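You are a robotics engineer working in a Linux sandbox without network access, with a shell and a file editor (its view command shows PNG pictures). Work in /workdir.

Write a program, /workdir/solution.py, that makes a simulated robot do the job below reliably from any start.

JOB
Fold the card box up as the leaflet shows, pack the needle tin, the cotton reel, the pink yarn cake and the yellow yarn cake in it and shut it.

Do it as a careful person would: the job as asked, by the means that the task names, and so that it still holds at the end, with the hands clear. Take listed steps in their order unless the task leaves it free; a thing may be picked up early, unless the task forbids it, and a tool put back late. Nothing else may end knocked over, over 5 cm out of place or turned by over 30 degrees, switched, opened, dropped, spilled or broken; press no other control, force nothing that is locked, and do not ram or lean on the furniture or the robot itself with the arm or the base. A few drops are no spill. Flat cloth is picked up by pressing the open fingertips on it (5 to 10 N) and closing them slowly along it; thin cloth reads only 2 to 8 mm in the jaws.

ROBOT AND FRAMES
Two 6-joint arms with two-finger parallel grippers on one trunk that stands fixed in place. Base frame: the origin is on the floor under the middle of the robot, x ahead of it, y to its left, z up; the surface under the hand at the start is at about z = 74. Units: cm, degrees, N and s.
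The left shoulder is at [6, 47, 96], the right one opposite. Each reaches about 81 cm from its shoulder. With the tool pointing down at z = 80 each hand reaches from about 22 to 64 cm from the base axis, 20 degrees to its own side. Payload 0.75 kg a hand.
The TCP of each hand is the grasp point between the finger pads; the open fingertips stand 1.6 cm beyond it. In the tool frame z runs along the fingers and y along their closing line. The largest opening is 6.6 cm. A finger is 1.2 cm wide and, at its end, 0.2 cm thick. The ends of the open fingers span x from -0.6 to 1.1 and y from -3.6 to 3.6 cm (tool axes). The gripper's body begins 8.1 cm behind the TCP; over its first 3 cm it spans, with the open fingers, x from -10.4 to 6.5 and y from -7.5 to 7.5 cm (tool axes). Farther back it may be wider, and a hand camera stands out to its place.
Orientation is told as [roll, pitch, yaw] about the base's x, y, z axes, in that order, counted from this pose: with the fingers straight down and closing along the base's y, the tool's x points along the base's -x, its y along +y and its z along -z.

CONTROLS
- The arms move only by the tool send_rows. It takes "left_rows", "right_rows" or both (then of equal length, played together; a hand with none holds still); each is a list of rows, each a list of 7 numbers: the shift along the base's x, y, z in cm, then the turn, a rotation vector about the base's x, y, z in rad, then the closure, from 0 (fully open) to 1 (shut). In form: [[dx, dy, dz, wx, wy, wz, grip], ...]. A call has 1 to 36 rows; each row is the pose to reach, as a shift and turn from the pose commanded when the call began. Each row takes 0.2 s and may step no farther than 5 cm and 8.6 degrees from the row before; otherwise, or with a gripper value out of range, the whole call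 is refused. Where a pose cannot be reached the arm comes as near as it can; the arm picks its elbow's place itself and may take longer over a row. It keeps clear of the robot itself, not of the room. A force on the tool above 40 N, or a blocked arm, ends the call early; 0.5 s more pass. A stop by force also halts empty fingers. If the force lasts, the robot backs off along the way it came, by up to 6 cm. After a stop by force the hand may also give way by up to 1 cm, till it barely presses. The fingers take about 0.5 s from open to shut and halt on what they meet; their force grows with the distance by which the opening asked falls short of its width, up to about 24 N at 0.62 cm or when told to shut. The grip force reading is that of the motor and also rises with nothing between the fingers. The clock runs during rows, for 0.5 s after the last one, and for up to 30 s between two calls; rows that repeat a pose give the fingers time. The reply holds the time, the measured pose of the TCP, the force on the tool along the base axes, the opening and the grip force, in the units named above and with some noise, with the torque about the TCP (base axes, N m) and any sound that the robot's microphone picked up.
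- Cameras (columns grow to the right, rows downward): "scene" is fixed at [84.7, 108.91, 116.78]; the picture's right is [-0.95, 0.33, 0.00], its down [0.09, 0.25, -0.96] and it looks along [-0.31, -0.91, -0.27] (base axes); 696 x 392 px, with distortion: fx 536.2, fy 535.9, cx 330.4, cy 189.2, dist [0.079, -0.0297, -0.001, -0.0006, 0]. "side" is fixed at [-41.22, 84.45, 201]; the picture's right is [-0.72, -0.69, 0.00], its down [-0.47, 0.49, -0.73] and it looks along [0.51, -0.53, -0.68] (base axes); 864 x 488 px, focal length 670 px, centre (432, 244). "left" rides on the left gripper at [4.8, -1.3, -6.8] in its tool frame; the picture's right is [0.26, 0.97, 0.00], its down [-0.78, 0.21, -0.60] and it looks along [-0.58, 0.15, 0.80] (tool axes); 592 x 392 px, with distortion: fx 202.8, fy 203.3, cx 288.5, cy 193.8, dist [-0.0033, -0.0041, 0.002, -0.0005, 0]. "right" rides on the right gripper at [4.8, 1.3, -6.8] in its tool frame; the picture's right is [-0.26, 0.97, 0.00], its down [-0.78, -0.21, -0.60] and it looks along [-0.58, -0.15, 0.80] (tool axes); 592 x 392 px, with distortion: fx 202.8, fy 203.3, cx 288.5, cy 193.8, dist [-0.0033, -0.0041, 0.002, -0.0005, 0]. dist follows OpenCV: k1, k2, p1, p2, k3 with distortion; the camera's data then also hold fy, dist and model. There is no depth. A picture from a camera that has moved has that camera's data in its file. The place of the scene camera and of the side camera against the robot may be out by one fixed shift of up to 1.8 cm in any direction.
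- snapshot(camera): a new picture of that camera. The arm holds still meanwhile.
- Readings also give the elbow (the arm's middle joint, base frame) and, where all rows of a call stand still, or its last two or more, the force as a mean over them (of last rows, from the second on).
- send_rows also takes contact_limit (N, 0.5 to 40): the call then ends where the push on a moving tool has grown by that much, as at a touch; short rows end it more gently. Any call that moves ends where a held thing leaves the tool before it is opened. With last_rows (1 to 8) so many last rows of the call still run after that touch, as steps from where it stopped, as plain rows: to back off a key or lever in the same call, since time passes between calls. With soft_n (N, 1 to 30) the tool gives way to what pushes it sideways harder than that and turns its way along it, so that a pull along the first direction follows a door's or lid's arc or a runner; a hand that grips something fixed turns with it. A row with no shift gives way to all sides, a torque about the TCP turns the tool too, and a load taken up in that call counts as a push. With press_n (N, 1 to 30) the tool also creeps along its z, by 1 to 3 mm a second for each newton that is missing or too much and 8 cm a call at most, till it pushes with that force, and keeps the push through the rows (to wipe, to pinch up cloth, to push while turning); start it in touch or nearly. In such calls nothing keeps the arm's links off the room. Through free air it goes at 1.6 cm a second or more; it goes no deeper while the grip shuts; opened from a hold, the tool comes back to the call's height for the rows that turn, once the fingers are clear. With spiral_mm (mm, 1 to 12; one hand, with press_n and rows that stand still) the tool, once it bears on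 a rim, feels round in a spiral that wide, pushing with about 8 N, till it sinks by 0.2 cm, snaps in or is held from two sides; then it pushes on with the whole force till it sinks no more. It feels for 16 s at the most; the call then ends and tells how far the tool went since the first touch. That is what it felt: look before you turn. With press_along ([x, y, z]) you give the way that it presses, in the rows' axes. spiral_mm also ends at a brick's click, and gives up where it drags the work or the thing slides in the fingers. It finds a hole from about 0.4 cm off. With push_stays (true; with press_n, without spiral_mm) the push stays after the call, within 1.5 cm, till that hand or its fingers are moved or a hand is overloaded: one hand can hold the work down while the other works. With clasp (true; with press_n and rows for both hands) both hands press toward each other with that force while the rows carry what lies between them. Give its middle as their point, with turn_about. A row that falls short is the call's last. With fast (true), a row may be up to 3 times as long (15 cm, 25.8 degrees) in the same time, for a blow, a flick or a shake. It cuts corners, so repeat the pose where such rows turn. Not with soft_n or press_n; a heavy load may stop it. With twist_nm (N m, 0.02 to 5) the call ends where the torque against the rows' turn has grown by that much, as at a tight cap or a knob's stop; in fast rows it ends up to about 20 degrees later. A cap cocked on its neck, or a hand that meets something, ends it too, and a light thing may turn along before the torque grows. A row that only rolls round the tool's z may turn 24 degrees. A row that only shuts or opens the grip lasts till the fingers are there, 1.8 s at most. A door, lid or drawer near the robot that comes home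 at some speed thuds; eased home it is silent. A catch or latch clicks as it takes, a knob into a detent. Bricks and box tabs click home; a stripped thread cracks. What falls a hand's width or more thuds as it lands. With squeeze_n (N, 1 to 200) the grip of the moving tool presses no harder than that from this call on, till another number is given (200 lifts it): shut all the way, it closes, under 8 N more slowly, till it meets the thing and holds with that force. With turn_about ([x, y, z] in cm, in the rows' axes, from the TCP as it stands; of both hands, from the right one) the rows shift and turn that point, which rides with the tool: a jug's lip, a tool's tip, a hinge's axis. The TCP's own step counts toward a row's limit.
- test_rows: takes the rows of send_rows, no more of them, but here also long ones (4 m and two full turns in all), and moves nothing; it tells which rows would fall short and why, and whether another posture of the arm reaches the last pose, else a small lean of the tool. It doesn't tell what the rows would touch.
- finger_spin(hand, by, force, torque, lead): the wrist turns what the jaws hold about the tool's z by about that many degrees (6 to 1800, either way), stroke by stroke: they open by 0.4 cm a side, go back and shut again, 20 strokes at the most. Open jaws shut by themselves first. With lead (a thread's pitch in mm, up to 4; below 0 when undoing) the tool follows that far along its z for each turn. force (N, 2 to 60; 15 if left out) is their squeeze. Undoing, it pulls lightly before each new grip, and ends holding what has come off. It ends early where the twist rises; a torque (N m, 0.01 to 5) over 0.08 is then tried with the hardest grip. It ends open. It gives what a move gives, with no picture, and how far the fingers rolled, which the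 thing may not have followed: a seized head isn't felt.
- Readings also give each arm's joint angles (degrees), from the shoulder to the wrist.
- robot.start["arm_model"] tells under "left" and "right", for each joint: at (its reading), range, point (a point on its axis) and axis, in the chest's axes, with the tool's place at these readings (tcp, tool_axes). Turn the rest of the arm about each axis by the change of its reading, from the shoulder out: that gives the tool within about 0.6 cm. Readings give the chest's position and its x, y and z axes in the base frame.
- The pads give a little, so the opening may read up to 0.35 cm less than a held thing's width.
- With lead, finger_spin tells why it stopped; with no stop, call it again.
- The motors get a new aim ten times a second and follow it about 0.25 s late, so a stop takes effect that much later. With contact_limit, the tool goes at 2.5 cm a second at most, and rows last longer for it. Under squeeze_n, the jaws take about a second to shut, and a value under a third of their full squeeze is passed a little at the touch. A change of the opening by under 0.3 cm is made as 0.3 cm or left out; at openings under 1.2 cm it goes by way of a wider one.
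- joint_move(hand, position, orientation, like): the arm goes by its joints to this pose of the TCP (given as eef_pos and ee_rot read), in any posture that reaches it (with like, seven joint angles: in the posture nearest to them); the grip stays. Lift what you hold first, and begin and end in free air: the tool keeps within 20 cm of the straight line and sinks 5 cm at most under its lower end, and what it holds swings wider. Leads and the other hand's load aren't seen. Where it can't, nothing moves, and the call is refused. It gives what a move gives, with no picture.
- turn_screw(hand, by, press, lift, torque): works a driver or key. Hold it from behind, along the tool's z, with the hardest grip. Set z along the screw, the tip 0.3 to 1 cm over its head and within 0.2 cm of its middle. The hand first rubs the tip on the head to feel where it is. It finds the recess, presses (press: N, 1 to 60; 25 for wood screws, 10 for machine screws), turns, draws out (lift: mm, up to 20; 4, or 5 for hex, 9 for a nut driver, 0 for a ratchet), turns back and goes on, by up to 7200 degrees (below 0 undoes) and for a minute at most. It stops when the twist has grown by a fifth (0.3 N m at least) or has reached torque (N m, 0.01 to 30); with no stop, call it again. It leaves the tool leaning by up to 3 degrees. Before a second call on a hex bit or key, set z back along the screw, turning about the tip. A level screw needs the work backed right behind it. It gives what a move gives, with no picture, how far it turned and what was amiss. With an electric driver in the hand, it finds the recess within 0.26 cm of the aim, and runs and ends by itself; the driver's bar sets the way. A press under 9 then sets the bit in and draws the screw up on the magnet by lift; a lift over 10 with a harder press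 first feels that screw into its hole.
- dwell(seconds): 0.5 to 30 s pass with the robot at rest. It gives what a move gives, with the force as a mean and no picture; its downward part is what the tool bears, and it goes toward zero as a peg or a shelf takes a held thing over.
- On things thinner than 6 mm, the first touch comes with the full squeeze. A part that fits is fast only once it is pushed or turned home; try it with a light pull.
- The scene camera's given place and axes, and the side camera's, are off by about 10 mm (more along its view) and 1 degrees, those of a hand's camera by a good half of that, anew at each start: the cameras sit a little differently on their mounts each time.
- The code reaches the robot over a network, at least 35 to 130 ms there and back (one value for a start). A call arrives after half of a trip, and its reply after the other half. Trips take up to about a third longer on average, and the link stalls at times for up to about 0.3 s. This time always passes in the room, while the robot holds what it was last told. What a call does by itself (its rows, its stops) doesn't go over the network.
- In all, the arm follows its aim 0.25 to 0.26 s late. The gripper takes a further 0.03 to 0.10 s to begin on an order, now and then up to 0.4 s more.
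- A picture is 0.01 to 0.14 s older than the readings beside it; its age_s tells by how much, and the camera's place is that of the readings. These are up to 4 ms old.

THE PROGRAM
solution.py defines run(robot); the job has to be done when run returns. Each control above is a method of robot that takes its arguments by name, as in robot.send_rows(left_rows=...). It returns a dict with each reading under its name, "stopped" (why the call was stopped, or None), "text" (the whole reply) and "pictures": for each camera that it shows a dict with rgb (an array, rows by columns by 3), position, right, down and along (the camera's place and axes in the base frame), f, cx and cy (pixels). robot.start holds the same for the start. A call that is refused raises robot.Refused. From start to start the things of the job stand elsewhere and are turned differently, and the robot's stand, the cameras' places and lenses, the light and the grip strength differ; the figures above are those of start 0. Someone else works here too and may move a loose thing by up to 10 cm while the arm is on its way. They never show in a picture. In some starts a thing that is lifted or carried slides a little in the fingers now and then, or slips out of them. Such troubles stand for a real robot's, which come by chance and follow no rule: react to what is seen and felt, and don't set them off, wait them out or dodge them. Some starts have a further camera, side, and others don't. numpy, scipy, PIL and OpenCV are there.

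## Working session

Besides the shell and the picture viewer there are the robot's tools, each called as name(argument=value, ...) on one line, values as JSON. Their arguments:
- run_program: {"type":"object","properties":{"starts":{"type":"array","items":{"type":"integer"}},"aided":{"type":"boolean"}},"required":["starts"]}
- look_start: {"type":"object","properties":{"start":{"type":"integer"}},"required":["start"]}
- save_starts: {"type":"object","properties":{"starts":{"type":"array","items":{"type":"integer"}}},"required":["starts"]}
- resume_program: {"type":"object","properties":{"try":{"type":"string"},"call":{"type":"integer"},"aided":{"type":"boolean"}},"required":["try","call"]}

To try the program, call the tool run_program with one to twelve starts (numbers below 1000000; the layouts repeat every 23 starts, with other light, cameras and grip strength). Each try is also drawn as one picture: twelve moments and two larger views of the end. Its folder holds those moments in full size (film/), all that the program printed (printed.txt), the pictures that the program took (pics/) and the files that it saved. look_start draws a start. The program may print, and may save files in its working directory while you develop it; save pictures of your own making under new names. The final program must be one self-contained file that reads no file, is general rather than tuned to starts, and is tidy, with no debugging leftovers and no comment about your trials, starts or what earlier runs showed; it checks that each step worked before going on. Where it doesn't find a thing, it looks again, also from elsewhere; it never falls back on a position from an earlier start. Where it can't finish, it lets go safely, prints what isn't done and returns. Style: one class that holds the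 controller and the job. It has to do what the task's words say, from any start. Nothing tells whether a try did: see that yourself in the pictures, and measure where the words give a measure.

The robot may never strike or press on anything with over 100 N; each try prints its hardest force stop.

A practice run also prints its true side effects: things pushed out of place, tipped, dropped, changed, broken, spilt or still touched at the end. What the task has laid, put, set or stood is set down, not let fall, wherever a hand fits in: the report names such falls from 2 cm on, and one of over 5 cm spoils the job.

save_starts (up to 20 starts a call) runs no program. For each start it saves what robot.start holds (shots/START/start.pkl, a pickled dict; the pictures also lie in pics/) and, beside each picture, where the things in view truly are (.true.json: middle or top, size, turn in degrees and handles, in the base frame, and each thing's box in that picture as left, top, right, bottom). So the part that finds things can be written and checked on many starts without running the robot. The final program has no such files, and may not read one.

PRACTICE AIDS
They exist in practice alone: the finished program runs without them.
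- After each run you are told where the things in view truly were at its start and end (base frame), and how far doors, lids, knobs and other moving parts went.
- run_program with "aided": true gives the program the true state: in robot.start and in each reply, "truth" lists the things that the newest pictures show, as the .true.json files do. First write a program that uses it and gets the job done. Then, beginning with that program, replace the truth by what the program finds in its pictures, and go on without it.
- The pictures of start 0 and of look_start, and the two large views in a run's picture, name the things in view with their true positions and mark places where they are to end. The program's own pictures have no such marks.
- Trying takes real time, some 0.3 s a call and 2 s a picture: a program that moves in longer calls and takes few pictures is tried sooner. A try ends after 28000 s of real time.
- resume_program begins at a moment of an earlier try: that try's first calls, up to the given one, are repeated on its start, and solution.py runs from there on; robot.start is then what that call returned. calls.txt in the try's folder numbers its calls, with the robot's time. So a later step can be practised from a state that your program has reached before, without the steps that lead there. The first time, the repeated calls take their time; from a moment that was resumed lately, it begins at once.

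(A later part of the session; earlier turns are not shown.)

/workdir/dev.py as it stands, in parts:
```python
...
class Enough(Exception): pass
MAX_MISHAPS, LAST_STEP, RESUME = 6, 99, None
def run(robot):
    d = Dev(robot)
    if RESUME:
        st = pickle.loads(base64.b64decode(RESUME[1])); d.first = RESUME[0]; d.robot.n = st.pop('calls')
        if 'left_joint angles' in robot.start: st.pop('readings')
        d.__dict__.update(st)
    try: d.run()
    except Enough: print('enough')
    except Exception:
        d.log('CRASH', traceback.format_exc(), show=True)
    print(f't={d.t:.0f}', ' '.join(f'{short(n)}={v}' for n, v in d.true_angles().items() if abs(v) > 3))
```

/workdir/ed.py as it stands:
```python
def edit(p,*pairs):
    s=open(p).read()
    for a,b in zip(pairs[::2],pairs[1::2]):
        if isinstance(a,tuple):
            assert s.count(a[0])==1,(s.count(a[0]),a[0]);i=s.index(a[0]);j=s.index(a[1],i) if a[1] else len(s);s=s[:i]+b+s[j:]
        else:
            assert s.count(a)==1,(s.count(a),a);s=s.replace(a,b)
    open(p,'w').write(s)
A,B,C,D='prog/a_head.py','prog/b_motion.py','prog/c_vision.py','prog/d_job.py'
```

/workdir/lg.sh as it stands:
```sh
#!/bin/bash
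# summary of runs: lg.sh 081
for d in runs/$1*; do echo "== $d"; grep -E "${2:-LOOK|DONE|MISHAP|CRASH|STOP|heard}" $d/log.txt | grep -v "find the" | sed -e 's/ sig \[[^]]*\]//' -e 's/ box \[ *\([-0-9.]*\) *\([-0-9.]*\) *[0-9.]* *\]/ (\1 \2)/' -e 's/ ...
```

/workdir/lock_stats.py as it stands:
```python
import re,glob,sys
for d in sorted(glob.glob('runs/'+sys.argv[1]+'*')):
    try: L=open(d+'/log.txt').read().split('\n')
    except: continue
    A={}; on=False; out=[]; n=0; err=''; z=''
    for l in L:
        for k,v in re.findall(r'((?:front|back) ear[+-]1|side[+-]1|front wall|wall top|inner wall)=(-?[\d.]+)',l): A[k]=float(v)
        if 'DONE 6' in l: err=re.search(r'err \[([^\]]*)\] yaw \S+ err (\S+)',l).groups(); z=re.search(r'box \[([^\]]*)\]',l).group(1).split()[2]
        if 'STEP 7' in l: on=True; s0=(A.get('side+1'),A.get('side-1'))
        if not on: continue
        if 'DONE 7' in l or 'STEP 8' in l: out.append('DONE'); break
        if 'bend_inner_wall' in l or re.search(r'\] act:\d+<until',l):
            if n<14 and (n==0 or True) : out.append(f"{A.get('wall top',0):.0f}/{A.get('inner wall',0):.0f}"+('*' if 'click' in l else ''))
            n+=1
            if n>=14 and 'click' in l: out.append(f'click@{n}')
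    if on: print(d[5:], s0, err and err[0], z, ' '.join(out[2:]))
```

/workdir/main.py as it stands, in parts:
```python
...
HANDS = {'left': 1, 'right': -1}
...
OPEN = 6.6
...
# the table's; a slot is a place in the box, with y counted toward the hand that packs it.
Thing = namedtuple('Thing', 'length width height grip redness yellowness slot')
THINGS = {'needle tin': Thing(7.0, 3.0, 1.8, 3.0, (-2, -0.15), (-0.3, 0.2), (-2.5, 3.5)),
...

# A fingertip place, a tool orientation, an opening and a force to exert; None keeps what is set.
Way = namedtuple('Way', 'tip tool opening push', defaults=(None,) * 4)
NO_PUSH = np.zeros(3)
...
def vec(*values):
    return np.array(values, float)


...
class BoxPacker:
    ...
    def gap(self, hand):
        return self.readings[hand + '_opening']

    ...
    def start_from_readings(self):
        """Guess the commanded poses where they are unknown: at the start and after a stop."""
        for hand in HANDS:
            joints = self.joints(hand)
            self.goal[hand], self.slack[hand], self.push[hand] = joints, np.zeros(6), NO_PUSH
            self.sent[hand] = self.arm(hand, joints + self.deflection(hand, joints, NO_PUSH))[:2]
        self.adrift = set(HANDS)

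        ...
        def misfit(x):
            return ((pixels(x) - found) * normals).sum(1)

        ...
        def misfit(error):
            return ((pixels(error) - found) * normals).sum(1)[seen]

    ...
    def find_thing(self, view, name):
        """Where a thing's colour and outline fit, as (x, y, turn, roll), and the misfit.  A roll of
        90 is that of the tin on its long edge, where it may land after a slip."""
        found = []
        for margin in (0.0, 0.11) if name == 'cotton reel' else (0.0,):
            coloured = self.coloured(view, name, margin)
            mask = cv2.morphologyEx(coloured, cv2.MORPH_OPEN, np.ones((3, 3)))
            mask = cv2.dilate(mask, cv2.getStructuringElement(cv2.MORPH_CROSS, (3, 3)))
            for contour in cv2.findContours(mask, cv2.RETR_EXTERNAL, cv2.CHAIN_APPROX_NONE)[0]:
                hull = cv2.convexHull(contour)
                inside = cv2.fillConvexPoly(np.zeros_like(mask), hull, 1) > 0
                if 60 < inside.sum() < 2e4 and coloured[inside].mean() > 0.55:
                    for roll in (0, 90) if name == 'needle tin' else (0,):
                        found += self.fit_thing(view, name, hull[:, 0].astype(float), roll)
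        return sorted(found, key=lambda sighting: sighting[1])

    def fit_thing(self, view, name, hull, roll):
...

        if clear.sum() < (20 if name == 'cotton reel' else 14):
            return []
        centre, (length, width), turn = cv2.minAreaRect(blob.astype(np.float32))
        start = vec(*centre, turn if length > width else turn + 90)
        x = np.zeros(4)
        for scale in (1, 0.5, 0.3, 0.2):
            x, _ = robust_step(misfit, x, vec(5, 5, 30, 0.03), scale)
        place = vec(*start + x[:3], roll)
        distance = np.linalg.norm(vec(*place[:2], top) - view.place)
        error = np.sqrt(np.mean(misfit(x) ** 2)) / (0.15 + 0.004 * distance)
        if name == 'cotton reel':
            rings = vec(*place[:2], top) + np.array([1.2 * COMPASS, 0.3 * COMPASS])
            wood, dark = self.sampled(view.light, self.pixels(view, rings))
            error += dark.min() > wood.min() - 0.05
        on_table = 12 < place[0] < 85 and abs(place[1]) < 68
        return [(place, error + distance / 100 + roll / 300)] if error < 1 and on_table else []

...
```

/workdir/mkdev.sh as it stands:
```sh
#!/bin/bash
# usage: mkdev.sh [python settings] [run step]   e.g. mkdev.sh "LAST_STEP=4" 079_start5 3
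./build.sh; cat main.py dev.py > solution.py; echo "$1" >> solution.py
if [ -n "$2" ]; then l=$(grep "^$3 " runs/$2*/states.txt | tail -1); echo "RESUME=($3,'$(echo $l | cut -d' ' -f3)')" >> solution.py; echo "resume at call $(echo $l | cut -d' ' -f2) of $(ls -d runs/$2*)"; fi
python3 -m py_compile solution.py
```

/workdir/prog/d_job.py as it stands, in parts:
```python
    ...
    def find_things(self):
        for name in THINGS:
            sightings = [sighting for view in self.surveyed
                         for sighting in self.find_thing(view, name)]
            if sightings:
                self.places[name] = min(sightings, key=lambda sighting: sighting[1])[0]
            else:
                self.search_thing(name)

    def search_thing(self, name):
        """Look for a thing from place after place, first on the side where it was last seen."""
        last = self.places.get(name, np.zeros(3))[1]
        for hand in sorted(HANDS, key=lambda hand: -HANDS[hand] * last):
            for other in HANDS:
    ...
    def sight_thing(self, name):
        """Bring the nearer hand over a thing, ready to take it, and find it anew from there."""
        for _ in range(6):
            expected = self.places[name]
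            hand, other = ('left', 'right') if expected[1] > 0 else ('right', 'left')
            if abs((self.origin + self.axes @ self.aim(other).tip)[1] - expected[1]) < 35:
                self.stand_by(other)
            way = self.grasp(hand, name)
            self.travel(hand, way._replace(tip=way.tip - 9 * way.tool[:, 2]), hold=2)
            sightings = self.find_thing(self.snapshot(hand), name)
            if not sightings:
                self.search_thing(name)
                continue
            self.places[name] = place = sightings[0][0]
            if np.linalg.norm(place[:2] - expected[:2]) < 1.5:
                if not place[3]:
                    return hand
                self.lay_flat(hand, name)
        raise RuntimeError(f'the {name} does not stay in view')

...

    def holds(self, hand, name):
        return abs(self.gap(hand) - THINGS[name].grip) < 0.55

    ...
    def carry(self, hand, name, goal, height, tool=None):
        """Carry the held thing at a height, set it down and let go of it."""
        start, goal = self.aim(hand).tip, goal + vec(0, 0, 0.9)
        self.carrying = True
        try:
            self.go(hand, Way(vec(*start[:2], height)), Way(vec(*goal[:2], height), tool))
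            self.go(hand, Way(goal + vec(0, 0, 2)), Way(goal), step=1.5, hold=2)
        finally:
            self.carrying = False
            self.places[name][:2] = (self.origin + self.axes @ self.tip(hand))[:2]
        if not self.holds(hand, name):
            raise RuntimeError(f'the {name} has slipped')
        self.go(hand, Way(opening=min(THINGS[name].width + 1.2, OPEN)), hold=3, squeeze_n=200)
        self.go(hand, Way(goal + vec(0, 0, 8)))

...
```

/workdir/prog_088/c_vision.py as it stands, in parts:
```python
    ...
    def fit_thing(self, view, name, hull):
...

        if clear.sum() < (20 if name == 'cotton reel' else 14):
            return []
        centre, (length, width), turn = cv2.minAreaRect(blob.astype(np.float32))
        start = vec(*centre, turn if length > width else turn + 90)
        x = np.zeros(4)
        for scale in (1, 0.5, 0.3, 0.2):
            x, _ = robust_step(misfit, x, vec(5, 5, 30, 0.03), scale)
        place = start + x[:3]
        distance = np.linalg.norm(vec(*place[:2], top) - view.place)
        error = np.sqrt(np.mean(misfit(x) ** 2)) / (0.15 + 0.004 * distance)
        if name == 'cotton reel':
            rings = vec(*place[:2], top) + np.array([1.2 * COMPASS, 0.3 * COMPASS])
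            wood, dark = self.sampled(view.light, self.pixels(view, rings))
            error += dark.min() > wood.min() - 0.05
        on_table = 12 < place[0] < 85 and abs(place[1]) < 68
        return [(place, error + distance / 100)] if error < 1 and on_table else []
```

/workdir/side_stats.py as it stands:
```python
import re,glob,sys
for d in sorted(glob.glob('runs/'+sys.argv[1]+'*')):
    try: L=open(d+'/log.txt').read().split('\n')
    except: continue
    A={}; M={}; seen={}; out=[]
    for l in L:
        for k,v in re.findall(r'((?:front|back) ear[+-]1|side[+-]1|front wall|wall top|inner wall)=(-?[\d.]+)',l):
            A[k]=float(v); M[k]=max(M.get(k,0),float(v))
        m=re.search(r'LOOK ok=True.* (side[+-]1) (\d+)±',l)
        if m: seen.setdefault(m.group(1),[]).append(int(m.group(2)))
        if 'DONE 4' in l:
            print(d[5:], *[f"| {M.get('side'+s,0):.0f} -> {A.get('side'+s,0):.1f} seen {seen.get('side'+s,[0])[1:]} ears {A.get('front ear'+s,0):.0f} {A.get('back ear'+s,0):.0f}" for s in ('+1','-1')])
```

run_program(starts=[12,35,7,21,0,10], aided=true)

```text
start 12: the program ran to its end; ended at 592 s after 292 calls; force stops 0; side effects: none; picture: runs/089_start12/film.png
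truly, at the start (base frame, cm): card box middle [41.5, -0.7, 74.1], turned 23.0 degrees; needle tin middle [42.6, -35.3, 74.9], turned 62.0 degrees; card box inside top [41.4, -0.6, 74.3], turned 23.0 degrees; cotton reel middle [50.9, -46.1, 75.1], turned -140.0 degrees; pink yarn cake middle [48.8, 33.5, 75.2], turned 65.0 degrees; yellow yarn cake middle [65.1, 24.0, 75.2], turned 110.0 degrees; card box back wall middle [37.0, 9.7, 74.1], turned to -0.0 degrees (shut 90.0, open 0.0); card box lid middle [32.7, 19.6, 74.1], turned to -0.0 degrees (shut 90.0, open 0.0); card box left back ear middle [27.1, 5.3, 74.1], turned to 0.0 degrees (shut 90.0, open 0.0); card box left lid wing middle [23.6, 16.0, 74.1], turned to 0.0 degrees (shut 90.0, open 0.0); card box right lid wing middle [41.5, 23.8, 74.1], turned to 0.0 degrees (shut 90.0, open 0.0); card box right back ear middle [46.9, 13.9, 74.1], turned to 0.0 degrees (shut 90.0, open 0.0); card box lid flap middle [28.6, 29.1, 74.1], turned to 0.0 degrees (shut 90.0, open 0.0); card box left side middle [31.5, -5.0, 74.1], turned to -0.0 degrees (shut 90.0, open 0.0); card box left front ear middle [36.0, -15.4, 74.1], turned to -0.0 degrees (shut 90.0, open 0.0); card box right side middle [51.4, 3.5, 74.1], turned to -0.0 degrees (shut 90.0, open 0.0)
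truly, at the end (base frame, cm): card box middle [39.0, -0.8, 74.1], turned 0.0 degrees; needle tin middle [42.6, -35.3, 74.9], turned 62.0 degrees; card box inside top [39.0, -0.6, 74.3], turned 0.0 degrees; cotton reel middle [50.9, -46.1, 75.1], turned -140.0 degrees; pink yarn cake middle [48.2, 41.9, 75.2], turned 65.0 degrees; yellow yarn cake middle [65.1, 24.0, 75.2], turned 110.0 degrees; card box wall top middle [39.0, -9.1, 79.5], turned to 90.0 degrees (shut 90.0, open 0.0); card box front wall middle [39.0, -9.4, 76.8], turned to 89.5 degrees (shut 90.0, open 0.0); card box inner wall middle [39.0, -8.7, 76.8], turned to 89.2 degrees (shut 90.0, open 0.0); card box right front ear middle [44.2, -9.1, 76.8], turned to 89.6 degrees (shut 90.0, open 0.0); card box left front ear middle [33.8, -9.1, 76.8], turned to 89.6 degrees (shut 90.0, open 0.0); card box right side middle [47.1, -0.7, 76.8], turned to 90.9 degrees (shut 90.0, open 0.0); card box left side middle [30.8, -0.8, 76.8], turned to 90.0 degrees (shut 90.0, open 0.0); card box lid flap middle [38.7, 31.7, 74.2], turned to 0.3 degrees (shut 90.0, open 0.0); card box lid middle [38.8, 21.4, 74.2], turned to -0.0 degrees (shut 90.0, open 0.0); card box right lid wing middle [48.6, 21.8, 74.2], turned to 0.4 degrees (shut 90.0, open 0.0)
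truly, parts that move: card box back wall turns from 90 (shut) to 0 (open) degrees: -0 at the start, -0.6 to 0.5 on the way, 0 at the end; card box lid turns from 90 (shut) to 0 (open) degrees: -0 at the start, -0.2 to 0.1 on the way, -0 at the end; card box left back ear turns from 90 (shut) to 0 (open) degrees: 0 at the start, -49.7 to 155.7 on the way, 90.1 at the end; card box left lid wing turns from 90 (shut) to 0 (open) degrees: 0 at the start, 0 to 0.4 on the way, 0.4 at the end; card box right lid wing turns from 90 (shut) to 0 (open) degrees: 0 at the start, 0 to 0.5 on the way, 0.4 at the end; card box right back ear turns from 90 (shut) to 0 (open) degrees: 0 at the start, -51.6 to 155.6 on the way, 89.9 at the end; card box lid flap turns from 90 (shut) to 0 (open) degrees: 0 at the start, 0 to 0.4 on the way, 0.3 at the end; card box left side turns from 90 (shut) to 0 (open) degrees: -0 at the start, -0 to 152.2 on the way, 90 at the end
enough
t=592 front wall=89.5 wall top=90.0 inner wall=89.2 side+1=90.9 front ear+1=89.6 back ear+1=89.9 side-1=90.0 front ear-1=89.6 back ear-1=90.1

start 35: the program ran to its end; ended at 524 s after 264 calls; force stops 0; side effects: none; picture: runs/089_start35/film.png
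truly, at the start (base frame, cm): card box middle [41.5, -0.7, 74.1], turned 23.0 degrees; needle tin middle [42.6, -35.3, 74.9], turned 62.0 degrees; card box inside top [41.4, -0.6, 74.3], turned 23.0 degrees; cotton reel middle [50.9, -46.1, 75.1], turned -140.0 degrees; pink yarn cake middle [48.8, 33.5, 75.2], turned 65.0 degrees; yellow yarn cake middle [65.1, 24.0, 75.2], turned 110.0 degrees; card box back wall middle [37.0, 9.7, 74.1], turned to -0.0 degrees (shut 90.0, open 0.0); card box right back ear middle [46.9, 13.9, 74.1], turned to 0.0 degrees (shut 90.0, open 0.0); card box lid middle [32.7, 19.6, 74.1], turned to -0.0 degrees (shut 90.0, open 0.0); card box right lid wing middle [41.5, 23.8, 74.1], turned to 0.0 degrees (shut 90.0, open 0.0); card box left back ear middle [27.1, 5.3, 74.1], turned to 0.0 degrees (shut 90.0, open 0.0); card box right side middle [51.4, 3.5, 74.1], turned to -0.0 degrees (shut 90.0, open 0.0); card box left lid wing middle [23.6, 16.0, 74.1], turned to 0.0 degrees (shut 90.0, open 0.0); card box lid flap middle [28.6, 29.1, 74.1], turned to 0.0 degrees (shut 90.0, open 0.0); card box left side middle [31.5, -5.0, 74.1], turned to -0.0 degrees (shut 90.0, open 0.0); card box left front ear middle [36.0, -15.4, 74.1], turned to -0.0 degrees (shut 90.0, open 0.0)
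truly, at the end (base frame, cm): card box middle [38.7, -0.5, 74.1], turned 0.0 degrees; needle tin middle [42.6, -35.3, 74.9], turned 62.0 degrees; card box inside top [38.7, -0.4, 74.3], turned 0.0 degrees; cotton reel middle [50.9, -46.1, 75.1], turned -140.0 degrees; pink yarn cake middle [48.2, 42.1, 75.2], turned 65.0 degrees; yellow yarn cake middle [65.1, 24.0, 75.2], turned 110.0 degrees; card box wall top middle [38.8, -8.9, 79.5], turned to 89.9 degrees (shut 90.0, open 0.0); card box front wall middle [38.8, -9.2, 76.8], turned to 89.5 degrees (shut 90.0, open 0.0); card box inner wall middle [38.8, -8.5, 76.8], turned to 89.3 degrees (shut 90.0, open 0.0); card box right front ear middle [43.9, -8.9, 76.8], turned to 89.6 degrees (shut 90.0, open 0.0); card box left front ear middle [33.5, -8.9, 76.8], turned to 89.6 degrees (shut 90.0, open 0.0); card box right side middle [46.9, -0.5, 76.8], turned to 90.6 degrees (shut 90.0, open 0.0); card box left side middle [30.6, -0.5, 76.8], turned to 90.2 degrees (shut 90.0, open 0.0); card box lid flap middle [38.7, 31.9, 74.2], turned to 0.4 degrees (shut 90.0, open 0.0); card box lid middle [38.7, 21.6, 74.2], turned to -0.0 degrees (shut 90.0, open 0.0); card box right lid wing middle [48.5, 22.0, 74.2], turned to 0.3 degrees (shut 90.0, open 0.0)
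truly, parts that move: card box back wall turns from 90 (shut) to 0 (open) degrees: -0 at the start, -0.6 to 0.6 on the way, 0 at the end; card box right back ear turns from 90 (shut) to 0 (open) degrees: 0 at the start, -52.9 to 155.3 on the way, 89.7 at the end; card box lid turns from 90 (shut) to 0 (open) degrees: -0 at the start, -0.4 to 0.2 on the way, -0 at the end; card box right lid wing turns from 90 (shut) to 0 (open) degrees: 0 at the start, 0 to 0.4 on the way, 0.3 at the end; card box left back ear turns from 90 (shut) to 0 (open) degrees: 0 at the start, -53.5 to 155.8 on the way, 90.1 at the end; card box right side turns from 90 (shut) to 0 (open) degrees: -0 at the start, -0 to 153.1 on the way, 90.6 at the end; card box left lid wing turns from 90 (shut) to 0 (open) degrees: 0 at the start, 0 to 0.4 on the way, 0.3 at the end; card box lid flap turns from 90 (shut) to 0 (open) degrees: 0 at the start, 0 to 0.5 on the way, 0.4 at the end
enough
t=524 front wall=89.5 wall top=89.9 inner wall=89.3 side+1=90.6 front ear+1=89.6 back ear+1=89.7 side-1=90.2 front ear-1=89.6 back ear-1=90.1

start 7: the program ran to its end; ended at 544 s after 267 calls; force stops 0; side effects: none; picture: runs/089_start7/film.png
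truly, at the start (base frame, cm): card box middle [44.6, 0.3, 74.1], turned 165.0 degrees; needle tin middle [41.3, -40.2, 74.9], turned -38.0 degrees; card box inside top [44.6, 0.1, 74.3], turned 165.0 degrees; cotton reel middle [61.6, -49.1, 75.1], turned -64.0 degrees; pink yarn cake middle [56.4, 37.5, 75.2], turned -92.0 degrees; yellow yarn cake middle [36.2, 40.5, 75.2], turned -41.0 degrees; card box right front ear middle [37.0, 13.9, 74.1], turned to -0.0 degrees (shut 90.0, open 0.0); card box wall top middle [48.2, 14.1, 74.1], turned to -0.0 degrees (shut 90.0, open 0.0); card box inner wall middle [49.0, 17.0, 74.1], turned to -0.0 degrees (shut 90.0, open 0.0); card box front wall middle [47.5, 11.2, 74.1], turned to -0.0 degrees (shut 90.0, open 0.0); card box right side middle [34.1, 3.0, 74.1], turned to -0.0 degrees (shut 90.0, open 0.0); card box right back ear middle [31.3, -7.9, 74.1], turned to 0.0 degrees (shut 90.0, open 0.0); card box right lid wing middle [29.5, -19.0, 74.1], turned to 0.0 degrees (shut 90.0, open 0.0); card box back wall middle [41.7, -10.7, 74.1], turned to -0.0 degrees (shut 90.0, open 0.0); card box lid middle [39.0, -21.1, 74.1], turned to 0.0 degrees (shut 90.0, open 0.0); card box left front ear middle [57.9, 8.4, 74.1], turned to -0.0 degrees (shut 90.0, open 0.0)
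truly, at the end (base frame, cm): card box middle [38.8, 1.4, 74.1], turned -179.0 degrees; needle tin middle [42.0, -43.9, 74.9], turned -38.0 degrees; card box inside top [38.8, 1.2, 74.3], turned -179.0 degrees; cotton reel middle [61.6, -49.1, 75.1], turned -64.0 degrees; pink yarn cake middle [56.4, 37.5, 75.2], turned -92.0 degrees; yellow yarn cake middle [36.2, 40.5, 75.2], turned -41.0 degrees; card box wall top middle [38.7, 9.8, 79.5], turned to 89.7 degrees (shut 90.0, open 0.0); card box lid flap middle [39.1, -31.0, 74.2], turned to 0.3 degrees (shut 90.0, open 0.0); card box front wall middle [38.7, 10.1, 76.8], turned to 89.5 degrees (shut 90.0, open 0.0); card box inner wall middle [38.7, 9.4, 76.8], turned to 89.5 degrees (shut 90.0, open 0.0); card box lid middle [39.0, -20.7, 74.2], turned to -0.0 degrees (shut 90.0, open 0.0); card box left front ear middle [43.9, 9.8, 76.8], turned to 89.6 degrees (shut 90.0, open 0.0); card box right front ear middle [33.5, 9.7, 76.8], turned to 89.6 degrees (shut 90.0, open 0.0); card box left lid wing middle [48.8, -21.0, 74.2], turned to 0.4 degrees (shut 90.0, open 0.0); card box right lid wing middle [29.2, -21.2, 74.2], turned to 0.3 degrees (shut 90.0, open 0.0); card box left side middle [46.9, 1.5, 76.8], turned to 90.4 degrees (shut 90.0, open 0.0)
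truly, parts that move: card box right front ear turns from 90 (shut) to 0 (open) degrees: -0 at the start, -57.4 to 155.4 on the way, 89.6 at the end; card box wall top turns from 90 (shut) to 0 (open) degrees: -0 at the start, -0.1 to 97.9 on the way, 89.7 at the end; card box inner wall turns from 90 (shut) to 0 (open) degrees: -0 at the start, -0 to 109.4 on the way, 89.5 at the end; card box front wall turns from 90 (shut) to 0 (open) degrees: -0 at the start, -0.1 to 90.5 on the way, 89.5 at the end; card box right side turns from 90 (shut) to 0 (open) degrees: -0 at the start, -0 to 154.4 on the way, 90 at the end; card box right back ear turns from 90 (shut) to 0 (open) degrees: 0 at the start, -57.4 to 155.6 on the way, 90 at the end; card box right lid wing turns from 90 (shut) to 0 (open) degrees: 0 at the start, 0 to 0.3 on the way, 0.3 at the end; card box back wall turns from 90 (shut) to 0 (open) degrees: -0 at the start, -1 to 0.5 on the way, 0 at the end
enough
t=544 front wall=89.5 wall top=89.7 inner wall=89.5 side+1=90.4 front ear+1=89.6 back ear+1=89.4 side-1=90.0 front ear-1=89.6 back ear-1=90.0

start 21: the program ran to its end; ended at 539 s after 261 calls; force stops 0; side effects: none; picture: runs/089_start21/film.png
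truly, at the start (base frame, cm): card box middle [32.4, -4.6, 74.1], turned 13.0 degrees; needle tin middle [48.5, -35.7, 74.9], turned 121.0 degrees; card box inside top [32.3, -4.4, 74.3], turned 13.0 degrees; cotton reel middle [32.7, -36.1, 75.1], turned -59.0 degrees; pink yarn cake middle [40.5, 50.4, 75.2], turned 80.0 degrees; yellow yarn cake middle [36.0, 33.2, 75.2], turned -22.0 degrees; card box back wall middle [29.8, 6.4, 74.1], turned to -0.0 degrees (shut 90.0, open 0.0); card box right back ear middle [40.3, 8.8, 74.1], turned to 0.0 degrees (shut 90.0, open 0.0); card box lid middle [27.3, 17.0, 74.1], turned to 0.0 degrees (shut 90.0, open 0.0); card box right lid wing middle [36.8, 19.5, 74.1], turned to 0.0 degrees (shut 90.0, open 0.0); card box left back ear middle [19.3, 3.9, 74.1], turned to 0.0 degrees (shut 90.0, open 0.0); card box left lid wing middle [17.8, 15.1, 74.1], turned to 0.0 degrees (shut 90.0, open 0.0); card box right side middle [42.9, -2.1, 74.1], turned to -0.0 degrees (shut 90.0, open 0.0); card box lid flap middle [25.0, 27.0, 74.1], turned to 0.0 degrees (shut 90.0, open 0.0); card box front wall middle [34.9, -15.6, 74.1], turned to -0.0 degrees (shut 90.0, open 0.0); card box wall top middle [35.6, -18.5, 74.1], turned to -0.0 degrees (shut 90.0, open 0.0)
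truly, at the end (base frame, cm): card box middle [39.9, -1.5, 74.1], turned 1.0 degrees; needle tin middle [48.5, -35.7, 74.9], turned 121.0 degrees; card box inside top [39.9, -1.3, 74.3], turned 1.0 degrees; cotton reel middle [32.7, -36.1, 75.1], turned -59.0 degrees; pink yarn cake middle [40.5, 50.4, 75.2], turned 80.0 degrees; yellow yarn cake middle [32.3, 42.3, 75.2], turned -21.0 degrees; card box wall top middle [40.0, -9.8, 79.5], turned to 88.7 degrees (shut 90.0, open 0.0); card box front wall middle [40.0, -10.1, 76.8], turned to 89.5 degrees (shut 90.0, open 0.0); card box inner wall middle [40.0, -9.4, 76.8], turned to 90.5 degrees (shut 90.0, open 0.0); card box right front ear middle [45.2, -9.7, 76.7], turned to 89.6 degrees (shut 90.0, open 0.0); card box left front ear middle [34.8, -9.9, 76.8], turned to 89.6 degrees (shut 90.0, open 0.0); card box right side middle [48.0, -1.4, 76.8], turned to 91.3 degrees (shut 90.0, open 0.0); card box left side middle [31.8, -1.6, 76.8], turned to 90.0 degrees (shut 90.0, open 0.0); card box lid flap middle [39.5, 31.0, 74.2], turned to 0.1 degrees (shut 90.0, open 0.0); card box lid middle [39.6, 20.7, 74.1], turned to -0.0 degrees (shut 90.0, open 0.0); card box right lid wing middle [49.4, 21.1, 74.2], turned to 0.3 degrees (shut 90.0, open 0.0)
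truly, parts that move: card box back wall turns from 90 (shut) to 0 (open) degrees: -0 at the start, -0.6 to 0.3 on the way, 0 at the end; card box right back ear turns from 90 (shut) to 0 (open) degrees: 0 at the start, -51.6 to 154.8 on the way, 89.5 at the end; card box lid turns from 90 (shut) to 0 (open) degrees: 0 at the start, -0.4 to 0.2 on the way, -0 at the end; card box right lid wing turns from 90 (shut) to 0 (open) degrees: 0 at the start, 0 to 0.5 on the way, 0.3 at the end; card box left back ear turns from 90 (shut) to 0 (open) degrees: 0 at the start, -51.4 to 156.2 on the way, 90.4 at the end; card box left lid wing turns from 90 (shut) to 0 (open) degrees: 0 at the start, 0 to 0.5 on the way, 0.4 at the end; card box right side turns from 90 (shut) to 0 (open) degrees: -0 at the start, -0 to 152.7 on the way, 91.3 at the end; card box lid flap turns from 90 (shut) to 0 (open) degrees: 0 at the start, 0 to 0.1 on the way, 0.1 at the end
enough
t=538 front wall=89.5 wall top=88.7 inner wall=90.5 side+1=91.3 front ear+1=89.6 back ear+1=89.5 side-1=90.0 front ear-1=89.6 back ear-1=90.4

start 0: the program ran to its end; ended at 552 s after 267 calls; force stops 0; side effects: none; picture: runs/089_start0/film.png
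truly, at the start (base frame, cm): card box middle [43.7, -12.0, 74.1], turned 3.0 degrees; needle tin middle [60.7, -34.7, 74.9], turned 4.0 degrees; card box inside top [43.7, -11.8, 74.3], turned 3.0 degrees; cotton reel middle [46.2, -46.2, 75.1], turned 86.0 degrees; pink yarn cake middle [65.2, 21.0, 75.2], turned 3.0 degrees; yellow yarn cake middle [64.8, 30.6, 75.2], turned 90.0 degrees; card box front wall middle [44.4, -23.3, 74.1], turned to -0.0 degrees (shut 90.0, open 0.0); card box wall top middle [44.6, -26.3, 74.1], turned to -0.0 degrees (shut 90.0, open 0.0); card box left front ear middle [33.6, -23.9, 74.1], turned to -0.0 degrees (shut 90.0, open 0.0); card box inner wall middle [44.7, -29.2, 74.1], turned to -0.0 degrees (shut 90.0, open 0.0); card box left lid wing middle [32.6, 9.9, 74.1], turned to 0.0 degrees (shut 90.0, open 0.0); card box left side middle [32.9, -12.6, 74.1], turned to -0.0 degrees (shut 90.0, open 0.0); card box left back ear middle [32.3, -1.4, 74.1], turned to 0.0 degrees (shut 90.0, open 0.0); card box lid middle [42.4, 10.1, 74.1], turned to 0.0 degrees (shut 90.0, open 0.0); card box right front ear middle [55.2, -22.6, 74.1], turned to -0.0 degrees (shut 90.0, open 0.0); card box back wall middle [43.1, -0.7, 74.1], turned to -0.0 degrees (shut 90.0, open 0.0)
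truly, at the end (base frame, cm): card box middle [38.7, -0.9, 74.1], turned -1.0 degrees; needle tin middle [60.7, -34.7, 74.9], turned 4.0 degrees; card box inside top [38.7, -0.7, 74.3], turned -1.0 degrees; cotton reel middle [46.2, -46.2, 75.1], turned 86.0 degrees; pink yarn cake middle [65.2, 21.0, 75.2], turned 3.0 degrees; yellow yarn cake middle [64.8, 30.6, 75.2], turned 90.0 degrees; card box wall top middle [38.6, -9.2, 79.5], turned to 90.3 degrees (shut 90.0, open 0.0); card box front wall middle [38.6, -9.6, 76.8], turned to 89.5 degrees (shut 90.0, open 0.0); card box inner wall middle [38.6, -8.8, 76.8], turned to 88.9 degrees (shut 90.0, open 0.0); card box right front ear middle [43.8, -9.3, 76.8], turned to 89.6 degrees (shut 90.0, open 0.0); card box left front ear middle [33.4, -9.1, 76.8], turned to 89.6 degrees (shut 90.0, open 0.0); card box right side middle [46.8, -1.0, 76.8], turned to 90.7 degrees (shut 90.0, open 0.0); card box left side middle [30.6, -0.8, 76.8], turned to 90.2 degrees (shut 90.0, open 0.0); card box lid flap middle [39.1, 31.6, 74.2], turned to 0.3 degrees (shut 90.0, open 0.0); card box lid middle [39.0, 21.3, 74.1], turned to -0.0 degrees (shut 90.0, open 0.0); card box right lid wing middle [48.8, 21.5, 74.2], turned to 0.3 degrees (shut 90.0, open 0.0)
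truly, parts that move: card box front wall turns from 90 (shut) to 0 (open) degrees: -0 at the start, -0.1 to 90.5 on the way, 89.5 at the end; card box wall top turns from 90 (shut) to 0 (open) degrees: -0 at the start, -0.1 to 97.7 on the way, 90.3 at the end; card box left front ear turns from 90 (shut) to 0 (open) degrees: -0 at the start, -60.3 to 156.1 on the way, 89.6 at the end; card box inner wall turns from 90 (shut) to 0 (open) degrees: -0 at the start, -0 to 109.8 on the way, 88.9 at the end; card box left lid wing turns from 90 (shut) to 0 (open) degrees: 0 at the start, 0 to 0.3 on the way, 0.3 at the end; card box left side turns from 90 (shut) to 0 (open) degrees: -0 at the start, -0 to 155.3 on the way, 90.2 at the end; card box left back ear turns from 90 (shut) to 0 (open) degrees: 0 at the start, -60.3 to 155.8 on the way, 90 at the end; card box lid turns from 90 (shut) to 0 (open) degrees: 0 at the start, -0.4 to 0.2 on the way, -0 at the end
enough
t=552 front wall=89.5 wall top=90.3 inner wall=88.9 side+1=90.7 front ear+1=89.6 back ear+1=89.3 side-1=90.2 front ear-1=89.6 back ear-1=90.0

start 10: the program ran to its end; ended at 531 s after 272 calls; force stops 0; side effects: none; picture: runs/089_start10/film.png
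truly, at the start (base frame, cm): card box middle [39.5, -4.7, 74.1], turned 26.0 degrees; needle tin middle [34.4, -43.9, 74.9], turned -5.0 degrees; card box inside top [39.5, -4.6, 74.3], turned 26.0 degrees; cotton reel middle [30.7, -26.4, 75.1], turned 158.0 degrees; pink yarn cake middle [32.2, 38.4, 75.2], turned 127.0 degrees; yellow yarn cake middle [48.1, 39.0, 75.2], turned -121.0 degrees; card box right lid wing middle [38.5, 19.8, 74.1], turned to 0.0 degrees (shut 90.0, open 0.0); card box lid middle [29.8, 15.2, 74.1], turned to 0.0 degrees (shut 90.0, open 0.0); card box right back ear middle [44.3, 10.1, 74.1], turned to 0.0 degrees (shut 90.0, open 0.0); card box back wall middle [34.6, 5.5, 74.1], turned to -0.0 degrees (shut 90.0, open 0.0); card box left side middle [29.8, -9.5, 74.1], turned to -0.0 degrees (shut 90.0, open 0.0); card box left front ear middle [34.8, -19.6, 74.1], turned to -0.0 degrees (shut 90.0, open 0.0); card box lid flap middle [25.3, 24.5, 74.1], turned to 0.0 degrees (shut 90.0, open 0.0); card box front wall middle [44.5, -14.9, 74.1], turned to -0.0 degrees (shut 90.0, open 0.0); card box wall top middle [45.8, -17.6, 74.1], turned to -0.0 degrees (shut 90.0, open 0.0); card box left lid wing middle [20.9, 11.2, 74.1], turned to 0.0 degrees (shut 90.0, open 0.0)
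truly, at the end (base frame, cm): card box middle [39.1, -1.3, 74.1], turned 2.0 degrees; needle tin middle [34.4, -43.9, 74.9], turned -5.0 degrees; card box inside top [39.0, -1.1, 74.3], turned 2.0 degrees; cotton reel middle [40.5, -33.8, 75.1], turned 157.0 degrees; pink yarn cake middle [32.2, 38.4, 75.2], turned 127.0 degrees; yellow yarn cake middle [48.1, 39.0, 75.2], turned -121.0 degrees; card box wall top middle [39.3, -9.7, 79.5], turned to 86.1 degrees (shut 90.0, open 0.0); card box front wall middle [39.3, -10.0, 76.8], turned to 89.5 degrees (shut 90.0, open 0.0); card box inner wall middle [39.3, -9.3, 76.9], turned to 93.1 degrees (shut 90.0, open 0.0); card box right front ear middle [44.5, -9.5, 76.7], turned to 89.6 degrees (shut 90.0, open 0.0); card box left front ear middle [34.1, -9.8, 76.8], turned to 89.6 degrees (shut 90.0, open 0.0); card box right side middle [47.1, -1.0, 76.8], turned to 91.1 degrees (shut 90.0, open 0.0); card box left side middle [30.9, -1.6, 76.8], turned to 89.9 degrees (shut 90.0, open 0.0); card box lid flap middle [38.0, 31.1, 74.2], turned to 0.4 degrees (shut 90.0, open 0.0); card box lid middle [38.3, 20.8, 74.2], turned to -0.0 degrees (shut 90.0, open 0.0); card box right lid wing middle [48.1, 21.5, 74.2], turned to 0.4 degrees (shut 90.0, open 0.0)
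truly, parts that move: card box right lid wing turns from 90 (shut) to 0 (open) degrees: 0 at the start, 0 to 0.6 on the way, 0.4 at the end; card box lid turns from 90 (shut) to 0 (open) degrees: 0 at the start, -0.5 to 0.2 on the way, -0 at the end; card box right back ear turns from 90 (shut) to 0 (open) degrees: 0 at the start, -53.9 to 155.3 on the way, 89.6 at the end; card box back wall turns from 90 (shut) to 0 (open) degrees: -0 at the start, -0.5 to 0.7 on the way, 0 at the end; card box left side turns from 90 (shut) to 0 (open) degrees: -0 at the start, -0 to 150.9 on the way, 89.9 at the end; card box left front ear turns from 90 (shut) to 0 (open) degrees: -0 at the start, -44.9 to 156.1 on the way, 89.6 at the end; card box lid flap turns from 90 (shut) to 0 (open) degrees: 0 at the start, 0 to 0.4 on the way, 0.4 at the end; card box front wall turns from 90 (shut) to 0 (open) degrees: -0 at the start, -0.1 to 90.5 on the way, 89.5 at the end
enough
t=531 front wall=89.5 wall top=86.1 inner wall=93.1 side+1=91.1 front ear+1=89.6 back ear+1=89.6 side-1=89.9 front ear-1=89.6 back ear-1=90.1
```

```bash
cd /workdir && python3 side_stats.py 089; python3 lock_stats.py 089 | sed -e 's/_start/_/' | cut -c1-190; ./lg.sh 089 "MISHAP|CRASH|ok=False"
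```

```text
089_start0 | 154 -> 91.4 seen [1, 66, 87, 91] ears -24 -30 | 155 -> 92.2 seen [68, 92] ears -33 -32
089_start10 | 153 -> 90.8 seen [1, 2, 1, 2, 68, 91] ears -24 -29 | 151 -> 89.3 seen [62, 89] ears -22 -22
089_start12 | 152 -> 90.5 seen [1, 0, 72, 87, 91] ears -22 -28 | 152 -> 90.2 seen [90] ears -25 -25
089_start21 | 153 -> 90.5 seen [0, 1, 67, 90] ears -21 -28 | 153 -> 90.5 seen [91] ears -26 -26
089_start35 | 153 -> 90.6 seen [71, 91] ears -24 -28 | 153 -> 90.9 seen [65, 89] ears -28 -28
089_start7 | 152 -> 89.2 seen [0, 0, 71, 90] ears -22 -22 | 154 -> 91.6 seen [0, 70, 91] ears -30 -30
089_0 (90.7, 90.0) -0.17 -0.51 73.85 58/13 76/13 97/12 97/23 97/34 97/51 97/54 97/63 97/60 70/110 72/108 81/100* click@14 DONE
089_10 (91.2, 89.9) -0.03  0.05 73.99 62/13 76/13 96/11 98/24 96/40 98/50 98/63 98/61 71/110 71/110 82/99* 82/99 DONE
089_12 (91.0, 89.6) -0.08  0.11 73.88 58/13 72/13 95/11 98/21 98/32 98/50 98/50 98/52 98/63 98/59 71/109 71/109 click@15 DONE
089_21 (91.7, 89.8) -0.49 -0.3  73.76 58/13 70/19 82/28 96/26 98/36 98/52 98/53 98/61 98/61 71/109 71/109 81/99* click@14 DONE
089_35 (90.7, 90.0) 0.03 0.01 73.99 59/13 76/13 96/11 97/21 97/35 97/35 97/52 97/52 96/64 97/62 70/110 70/110 click@15 DONE
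089_7 (90.5, 89.8)  0.29 -0.21 74.02 60/13 79/12 96/12 98/21 98/34 98/41 98/55 98/62 97/62 71/109 72/108 82/99* click@14 DONE
== runs/089_start0
== runs/089_start10
[65 104s] LOOK ok=False share 0.46 n=61 (37.7 -2.3) err [-2.7  1.9] yaw 0.0 err -12.0 side+1 15±10.0/0.1
== runs/089_start12
== runs/089_start21
== runs/089_start35
== runs/089_start7
[260 534s] LOOK ok=False share 0.62 n=100 (39.91 2.43) err [ 0.41 -0.27] yaw -179.9 err -0.9 front wall 89±1.0/89.5
[260 534s] LOOK ok=False share 0.62 n=100 (40. 2.) err [ 0.5 -0.7] yaw -179.9 err -0.9 front wall 89±1.0/89.5
[262 536s] LOOK ok=False share 0.62 n=97 (39.91 2.43) err [ 0.41 -0.27] yaw -179.9 err -0.9 front wall 90±1.1/89.5
[262 536s] LOOK ok=False share 0.46 n=89 (40. 2.) err [ 0.5 -0.7] yaw -179.9 err -0.9 front wall 80±0.8/89.5
```

```bash
cd /workdir && for s in 21 0; do awk '/STEP 7/,/DONE 7/' runs/089_start$s/log.txt | sed -e 's/ [LR]\[[^]]*\] d\[[^]]*\] F\[[^]]*\] o0.0//' | cut -c1-200 | sed -n 3,10p; done; python3 vw.py o 3 runs/089_start7/view{260,262,264}.pkl
```

```text
[236 491s] LOOK ok=True share 0.90 n=152 sig [0.02 0.03 0.08] box [39.92 -2.99 73.76] err [-0.58 -0.29] yaw -0.4 err -1.4 front wall 43±0.4/41.4
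[237 495s] travel:373<bend_inner_wall:1149  R[  0.1 -21.4   4.8] d[ 0.1 -0.1  0.2] F[3. 0. 3.] o6.59    
[238 499s] bend_inner_wall:1150<act:1166  R[ -0.3 -10.8   8.2] d[-0.3  0.3  0.1] F[-7. -8.  1.] o4.75 front wall=88.3 wall top=3.5 inner wall=2.9   
[239 502s] bend_inner_wall:1153<act:1166  R[-0.2 -7.   5.8] d[-0.2  0.1  0.3] F[-8. -7.  7.] o4.79 front wall=90.5 wall top=57.7 inner wall=12.8   
[240 503s] act:1170<until:779  R[-0.2 -6.7  4.6] d[-0.2 -0.   0.2] F[-2. -1.  8.] o4.79 wall top=70.4 inner wall=19.3   
[241 505s] act:1170<until:779  R[-0.2 -6.9  3.7] d[-0.2 -0.2 -0. ] F[-6. -6.  5.] o4.57 wall top=81.6 inner wall=27.6   
[242 506s] act:1170<until:779  R[-0.3 -7.   3.2] d[-0.3 -0.1  0. ] F[-5. -6.  6.] o4.0 wall top=95.5 inner wall=26.5   
[243 507s] act:1170<until:779  R[-0.2 -7.1  2.9] d[-0.2  0.   0.2] F[-4. -5.  6.] o3.28 wall top=97.6 inner wall=36.0 front ear-1=89.6   
[242 506s] LOOK ok=True share 0.89 n=134 sig [0.02 0.03 0.1 ] box [39.3  -2.64 73.85] err [-0.1  -0.54] yaw -1.0 err -0.0 front wall 44±0.4/41.4
[243 510s] travel:373<bend_inner_wall:1149  R[ -0.2 -21.4   5. ] d[-0.2 -0.1  0.3] F[2. 0. 4.] o6.6    
[244 514s] bend_inner_wall:1150<act:1166  R[ -0.3 -10.7   8.2] d[-0.3  0.4  0.1] F[-8. -7.  2.] o4.81 front wall=88.3 wall top=3.6 inner wall=2.9   
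[245 517s] bend_inner_wall:1153<act:1166  R[-0.2 -7.   5.8] d[-0.2  0.1  0.3] F[-7. -7.  5.] o4.85 front wall=90.5 wall top=57.6 inner wall=12.8   
[246 518s] act:1170<until:779  R[-0.2 -6.7  4.6] d[-0.2  0.   0.1] F[0. 1. 7.] o4.85 wall top=75.5   
[247 520s] act:1170<until:779  R[-0.1 -6.9  3.8] d[-0.1 -0.2  0. ] F[-4. -4.  6.] o4.59 front wall=87.9 wall top=97.2 inner wall=11.5   
[248 521s] act:1170<until:779  R[-0.1 -7.   3.4] d[-0.1 -0.1  0.2] F[-6. -7.  6.] o3.88 inner wall=23.4   
[249 522s] act:1170<until:779  R[-0.1 -7.1  3.1] d[-0.1  0.1  0.4] F[-8. -8.  8.] o3.44 inner wall=33.5   
```

View /workdir/v/m.png

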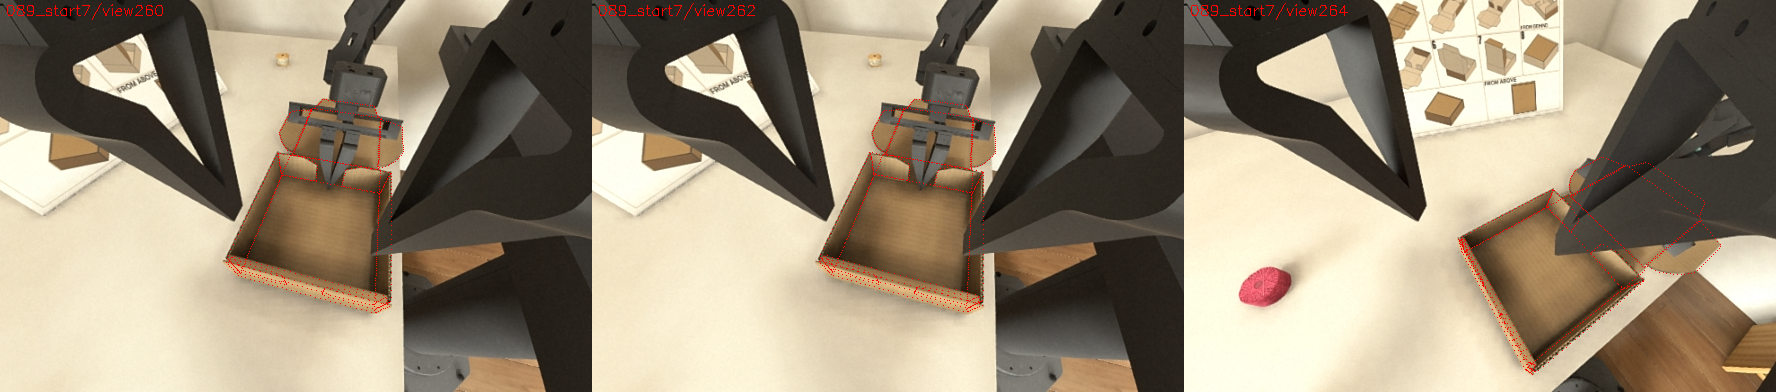

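```bash
cd /workdir && python3 - <<'E'
from ed import *
edit('dev.py','''        d.__dict__.update(st)
''','''        d.__dict__.update(st)
        if FRESH:
            d.start_from_readings(); d.opening = {h: d.gap(h) for h in HANDS}
''','''MAX_MISHAPS, LAST_STEP, RESUME = 6, 99, None''','''MAX_MISHAPS, LAST_STEP, RESUME, FRESH = 6, 99, None, False''')
E
./mkdev.sh "FRESH=True" 088_start4 12; sed -n '376,386p' runs/088_start4/calls.txt | cut -c1-150
```

```text
resume at call 338 of runs/088_start4
376 795.1 s send_rows
377 797.6 s send_rows
378 799.0 s send_rows
379 799.8 s send_rows
380 801.2 s send_rows
381 803.0 s send_rows
382 803.8 s joint_move
383 807.6 s send_rows
384 807.7 s snapshot
385 808.0 s test_rows
386 812.2 s send_rows
```

resume_program(try="088_start4", call=381, aided=true)

```text
start 4: the program ran to its end; ended at 1291 s after 349 calls; force stops 0; side effects: none; picture: runs/090_start4/film.png
truly, at the start (base frame, cm): card box middle [46.9, -14.5, 74.1], turned 6.0 degrees; needle tin middle [45.5, -46.3, 74.9], turned 17.0 degrees; card box inside top [46.8, -14.3, 74.3], turned 6.0 degrees; cotton reel middle [29.3, -47.2, 75.1], turned -135.0 degrees; pink yarn cake middle [39.2, 30.6, 75.2], turned 61.0 degrees; yellow yarn cake middle [64.1, 23.2, 75.2], turned -98.0 degrees; card box left front ear middle [37.3, -26.8, 74.1], turned to -0.0 degrees (shut 90.0, open 0.0); card box left side middle [36.1, -15.6, 74.1], turned to -0.0 degrees (shut 90.0, open 0.0); card box front wall middle [48.1, -25.7, 74.1], turned to -0.0 degrees (shut 90.0, open 0.0); card box wall top middle [48.4, -28.7, 74.1], turned to -0.0 degrees (shut 90.0, open 0.0); card box inner wall middle [48.7, -31.6, 74.1], turned to -0.0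 degrees (shut 90.0, open 0.0); card box left lid wing middle [34.7, 6.8, 74.1], turned to 0.0 degrees (shut 90.0, open 0.0); card box right front ear middle [58.8, -24.5, 74.1], turned to -0.0 degrees (shut 90.0, open 0.0); card box left back ear middle [34.9, -4.5, 74.1], turned to 0.0 degrees (shut 90.0, open 0.0); card box right side middle [57.6, -13.3, 74.1], turned to -0.0 degrees (shut 90.0, open 0.0); card box back wall middle [45.6, -3.2, 74.1], turned to -0.0 degrees (shut 90.0, open 0.0)
truly, at the end (base frame, cm): card box middle [39.5, 0.1, 74.1], turned 0.0 degrees; needle tin middle [58.5, -4.8, 75.5], turned -25.0 degrees; card box inside top [39.5, 0.3, 74.3], turned 0.0 degrees; cotton reel middle [29.3, -47.2, 75.1], turned -135.0 degrees; pink yarn cake middle [40.0, 42.4, 75.2], turned 61.0 degrees; yellow yarn cake middle [64.1, 23.2, 75.2], turned -98.0 degrees; card box lid flap middle [39.6, 28.2, 85.0], turned to 75.0 degrees (shut 90.0, open 0.0); card box wall top middle [39.5, -8.2, 79.5], turned to 87.5 degrees (shut 90.0, open 0.0); card box inner wall middle [39.5, -7.8, 76.9], turned to 91.7 degrees (shut 90.0, open 0.0); card box front wall middle [39.5, -8.6, 76.8], turned to 89.5 degrees (shut 90.0, open 0.0); card box left front ear middle [34.3, -8.2, 76.8], turned to 89.6 degrees (shut 90.0, open 0.0); card box lid middle [39.6, 21.1, 79.6], turned to -1.1 degrees (shut 90.0, open 0.0); card box right lid wing middle [47.0, 20.6, 81.6], turned to 97.0 degrees (shut 90.0, open 0.0); card box left lid wing middle [32.0, 20.6, 81.6], turned to 94.9 degrees (shut 90.0, open 0.0); card box left side middle [31.4, 0.1, 76.8], turned to 89.5 degrees (shut 90.0, open 0.0); card box right side middle [47.7, 0.1, 76.8], turned to 89.6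 degrees (shut 90.0, open 0.0)
truly, parts that move: card box left front ear turns from 90 (shut) to 0 (open) degrees: -0 at the start, -27.9 to 155.6 on the way, 89.6 at the end; card box left side turns from 90 (shut) to 0 (open) degrees: -0 at the start, -0 to 146.8 on the way, 89.5 at the end; card box front wall turns from 90 (shut) to 0 (open) degrees: -0 at the start, -0.1 to 90.5 on the way, 89.5 at the end; card box wall top turns from 90 (shut) to 0 (open) degrees: -0 at the start, -0 to 97.8 on the way, 87.5 at the end; card box inner wall turns from 90 (shut) to 0 (open) degrees: -0 at the start, -0 to 109.6 on the way, 91.7 at the end; card box left lid wing turns from 90 (shut) to 0 (open) degrees: 0 at the start, 0 to 160.2 on the way, 94.9 at the end; card box right front ear turns from 90 (shut) to 0 (open) degrees: -0 at the start, -27.9 to 156.1 on the way, 89.6 at the end; card box left back ear turns from 90 (shut) to 0 (open) degrees: 0 at the start, -27.9 to 156.4 on the way, 89.6 at the end
[389] MISHAP until:779 | act:1411 | sight_thing:1363 the needle tin does not stay in view
[436] MISHAP until:779 | act:1411 | sight_thing:1363 the needle tin does not stay in view
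[490] MISHAP until:779 | act:1411 | sight_thing:1363 the needle tin does not stay in view
[537] MISHAP until:779 | act:1411 | sight_thing:1363 the needle tin does not stay in view
[607] MISHAP until:779 | act:1411 | sight_thing:1363 the needle tin does not stay in view
[677] MISHAP until:779 | act:1415 | pick_up:1384 the needle tin is not between the fingers
[683] MISHAP run:1506 | f:1603 | pack:1418 | until:782 it did not work in several tries
enough
t=1291 front wall=89.5 wall top=87.5 inner wall=91.7 back wall=24.5 flap=75.0 side+1=89.6 front ear+1=89.6 back ear+1=90.1 wing+1=97.0 side-1=89.5 front ear-1=89.6 back ear-1=89.6 wing-1=94.9
```

```bash
cd /workdir && python3 - <<'E'
from ed import *
edit(C,
('''        """Where a thing's colour and outline fit, as''','''        found = []'''),
'''        """The places where a thing's colour and outline fit: (x, y, turn) and the misfit.  After a
        slip the tin may stand on its long edge."""
''',
'''        place = vec(*start + x[:3], roll)
''','''        place = start + x[:3]
''')
edit(D,
('''            if not sightings:
                self.search_thing(name)
''','''    def holds('''),
'''            if sightings:
                self.places[name] = sightings[0][0]
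                if np.linalg.norm((self.places[name] - expected)[:2]) < 1.5:
                    return hand
            else:
                self.search_thing(name)
        raise RuntimeError(f'the {name} does not stay in view')

''',
'''        return abs(self.gap(hand) - THINGS[name].grip) < 0.55''',
'''        return any(abs(self.gap(hand) - grip) < 0.55 for grip in THINGS[name].grips)''',
'''Way(opening=min(THINGS[name].width + 1.2, OPEN))''','''Way(opening=min(self.gap(hand) + 1.4, OPEN))''')
edit(A,
('''Thing = namedtuple(''','''
# A fingertip place'''),
'''Thing = namedtuple('Thing', 'length width height grips redness yellowness slot')
THINGS = {'needle tin': Thing(7.0, 3.0, 1.8, [3.0, 1.8], (-2, -0.15), (-0.3, 0.2), (-2.5, 3.5)),
          'cotton reel': Thing(4.0, 4.0, 2.3, [3.7], (0.05, 0.3), (0.17, 0.47), (4.3, 3.0)),
          'pink yarn cake': Thing(4.8, 4.8, 2.4, [4.7], (0.42, 2), (-0.6, 0.1), (-3.2, 2.7)),
          'yellow yarn cake': Thing(4.8, 4.8, 2.4, [4.7], (0.05, 0.4), (0.42, 2), (3.2, 2.7))}
''')
E
./mkdev.sh "FRESH=True" 088_start4 12
```

```text
resume at call 338 of runs/088_start4
```

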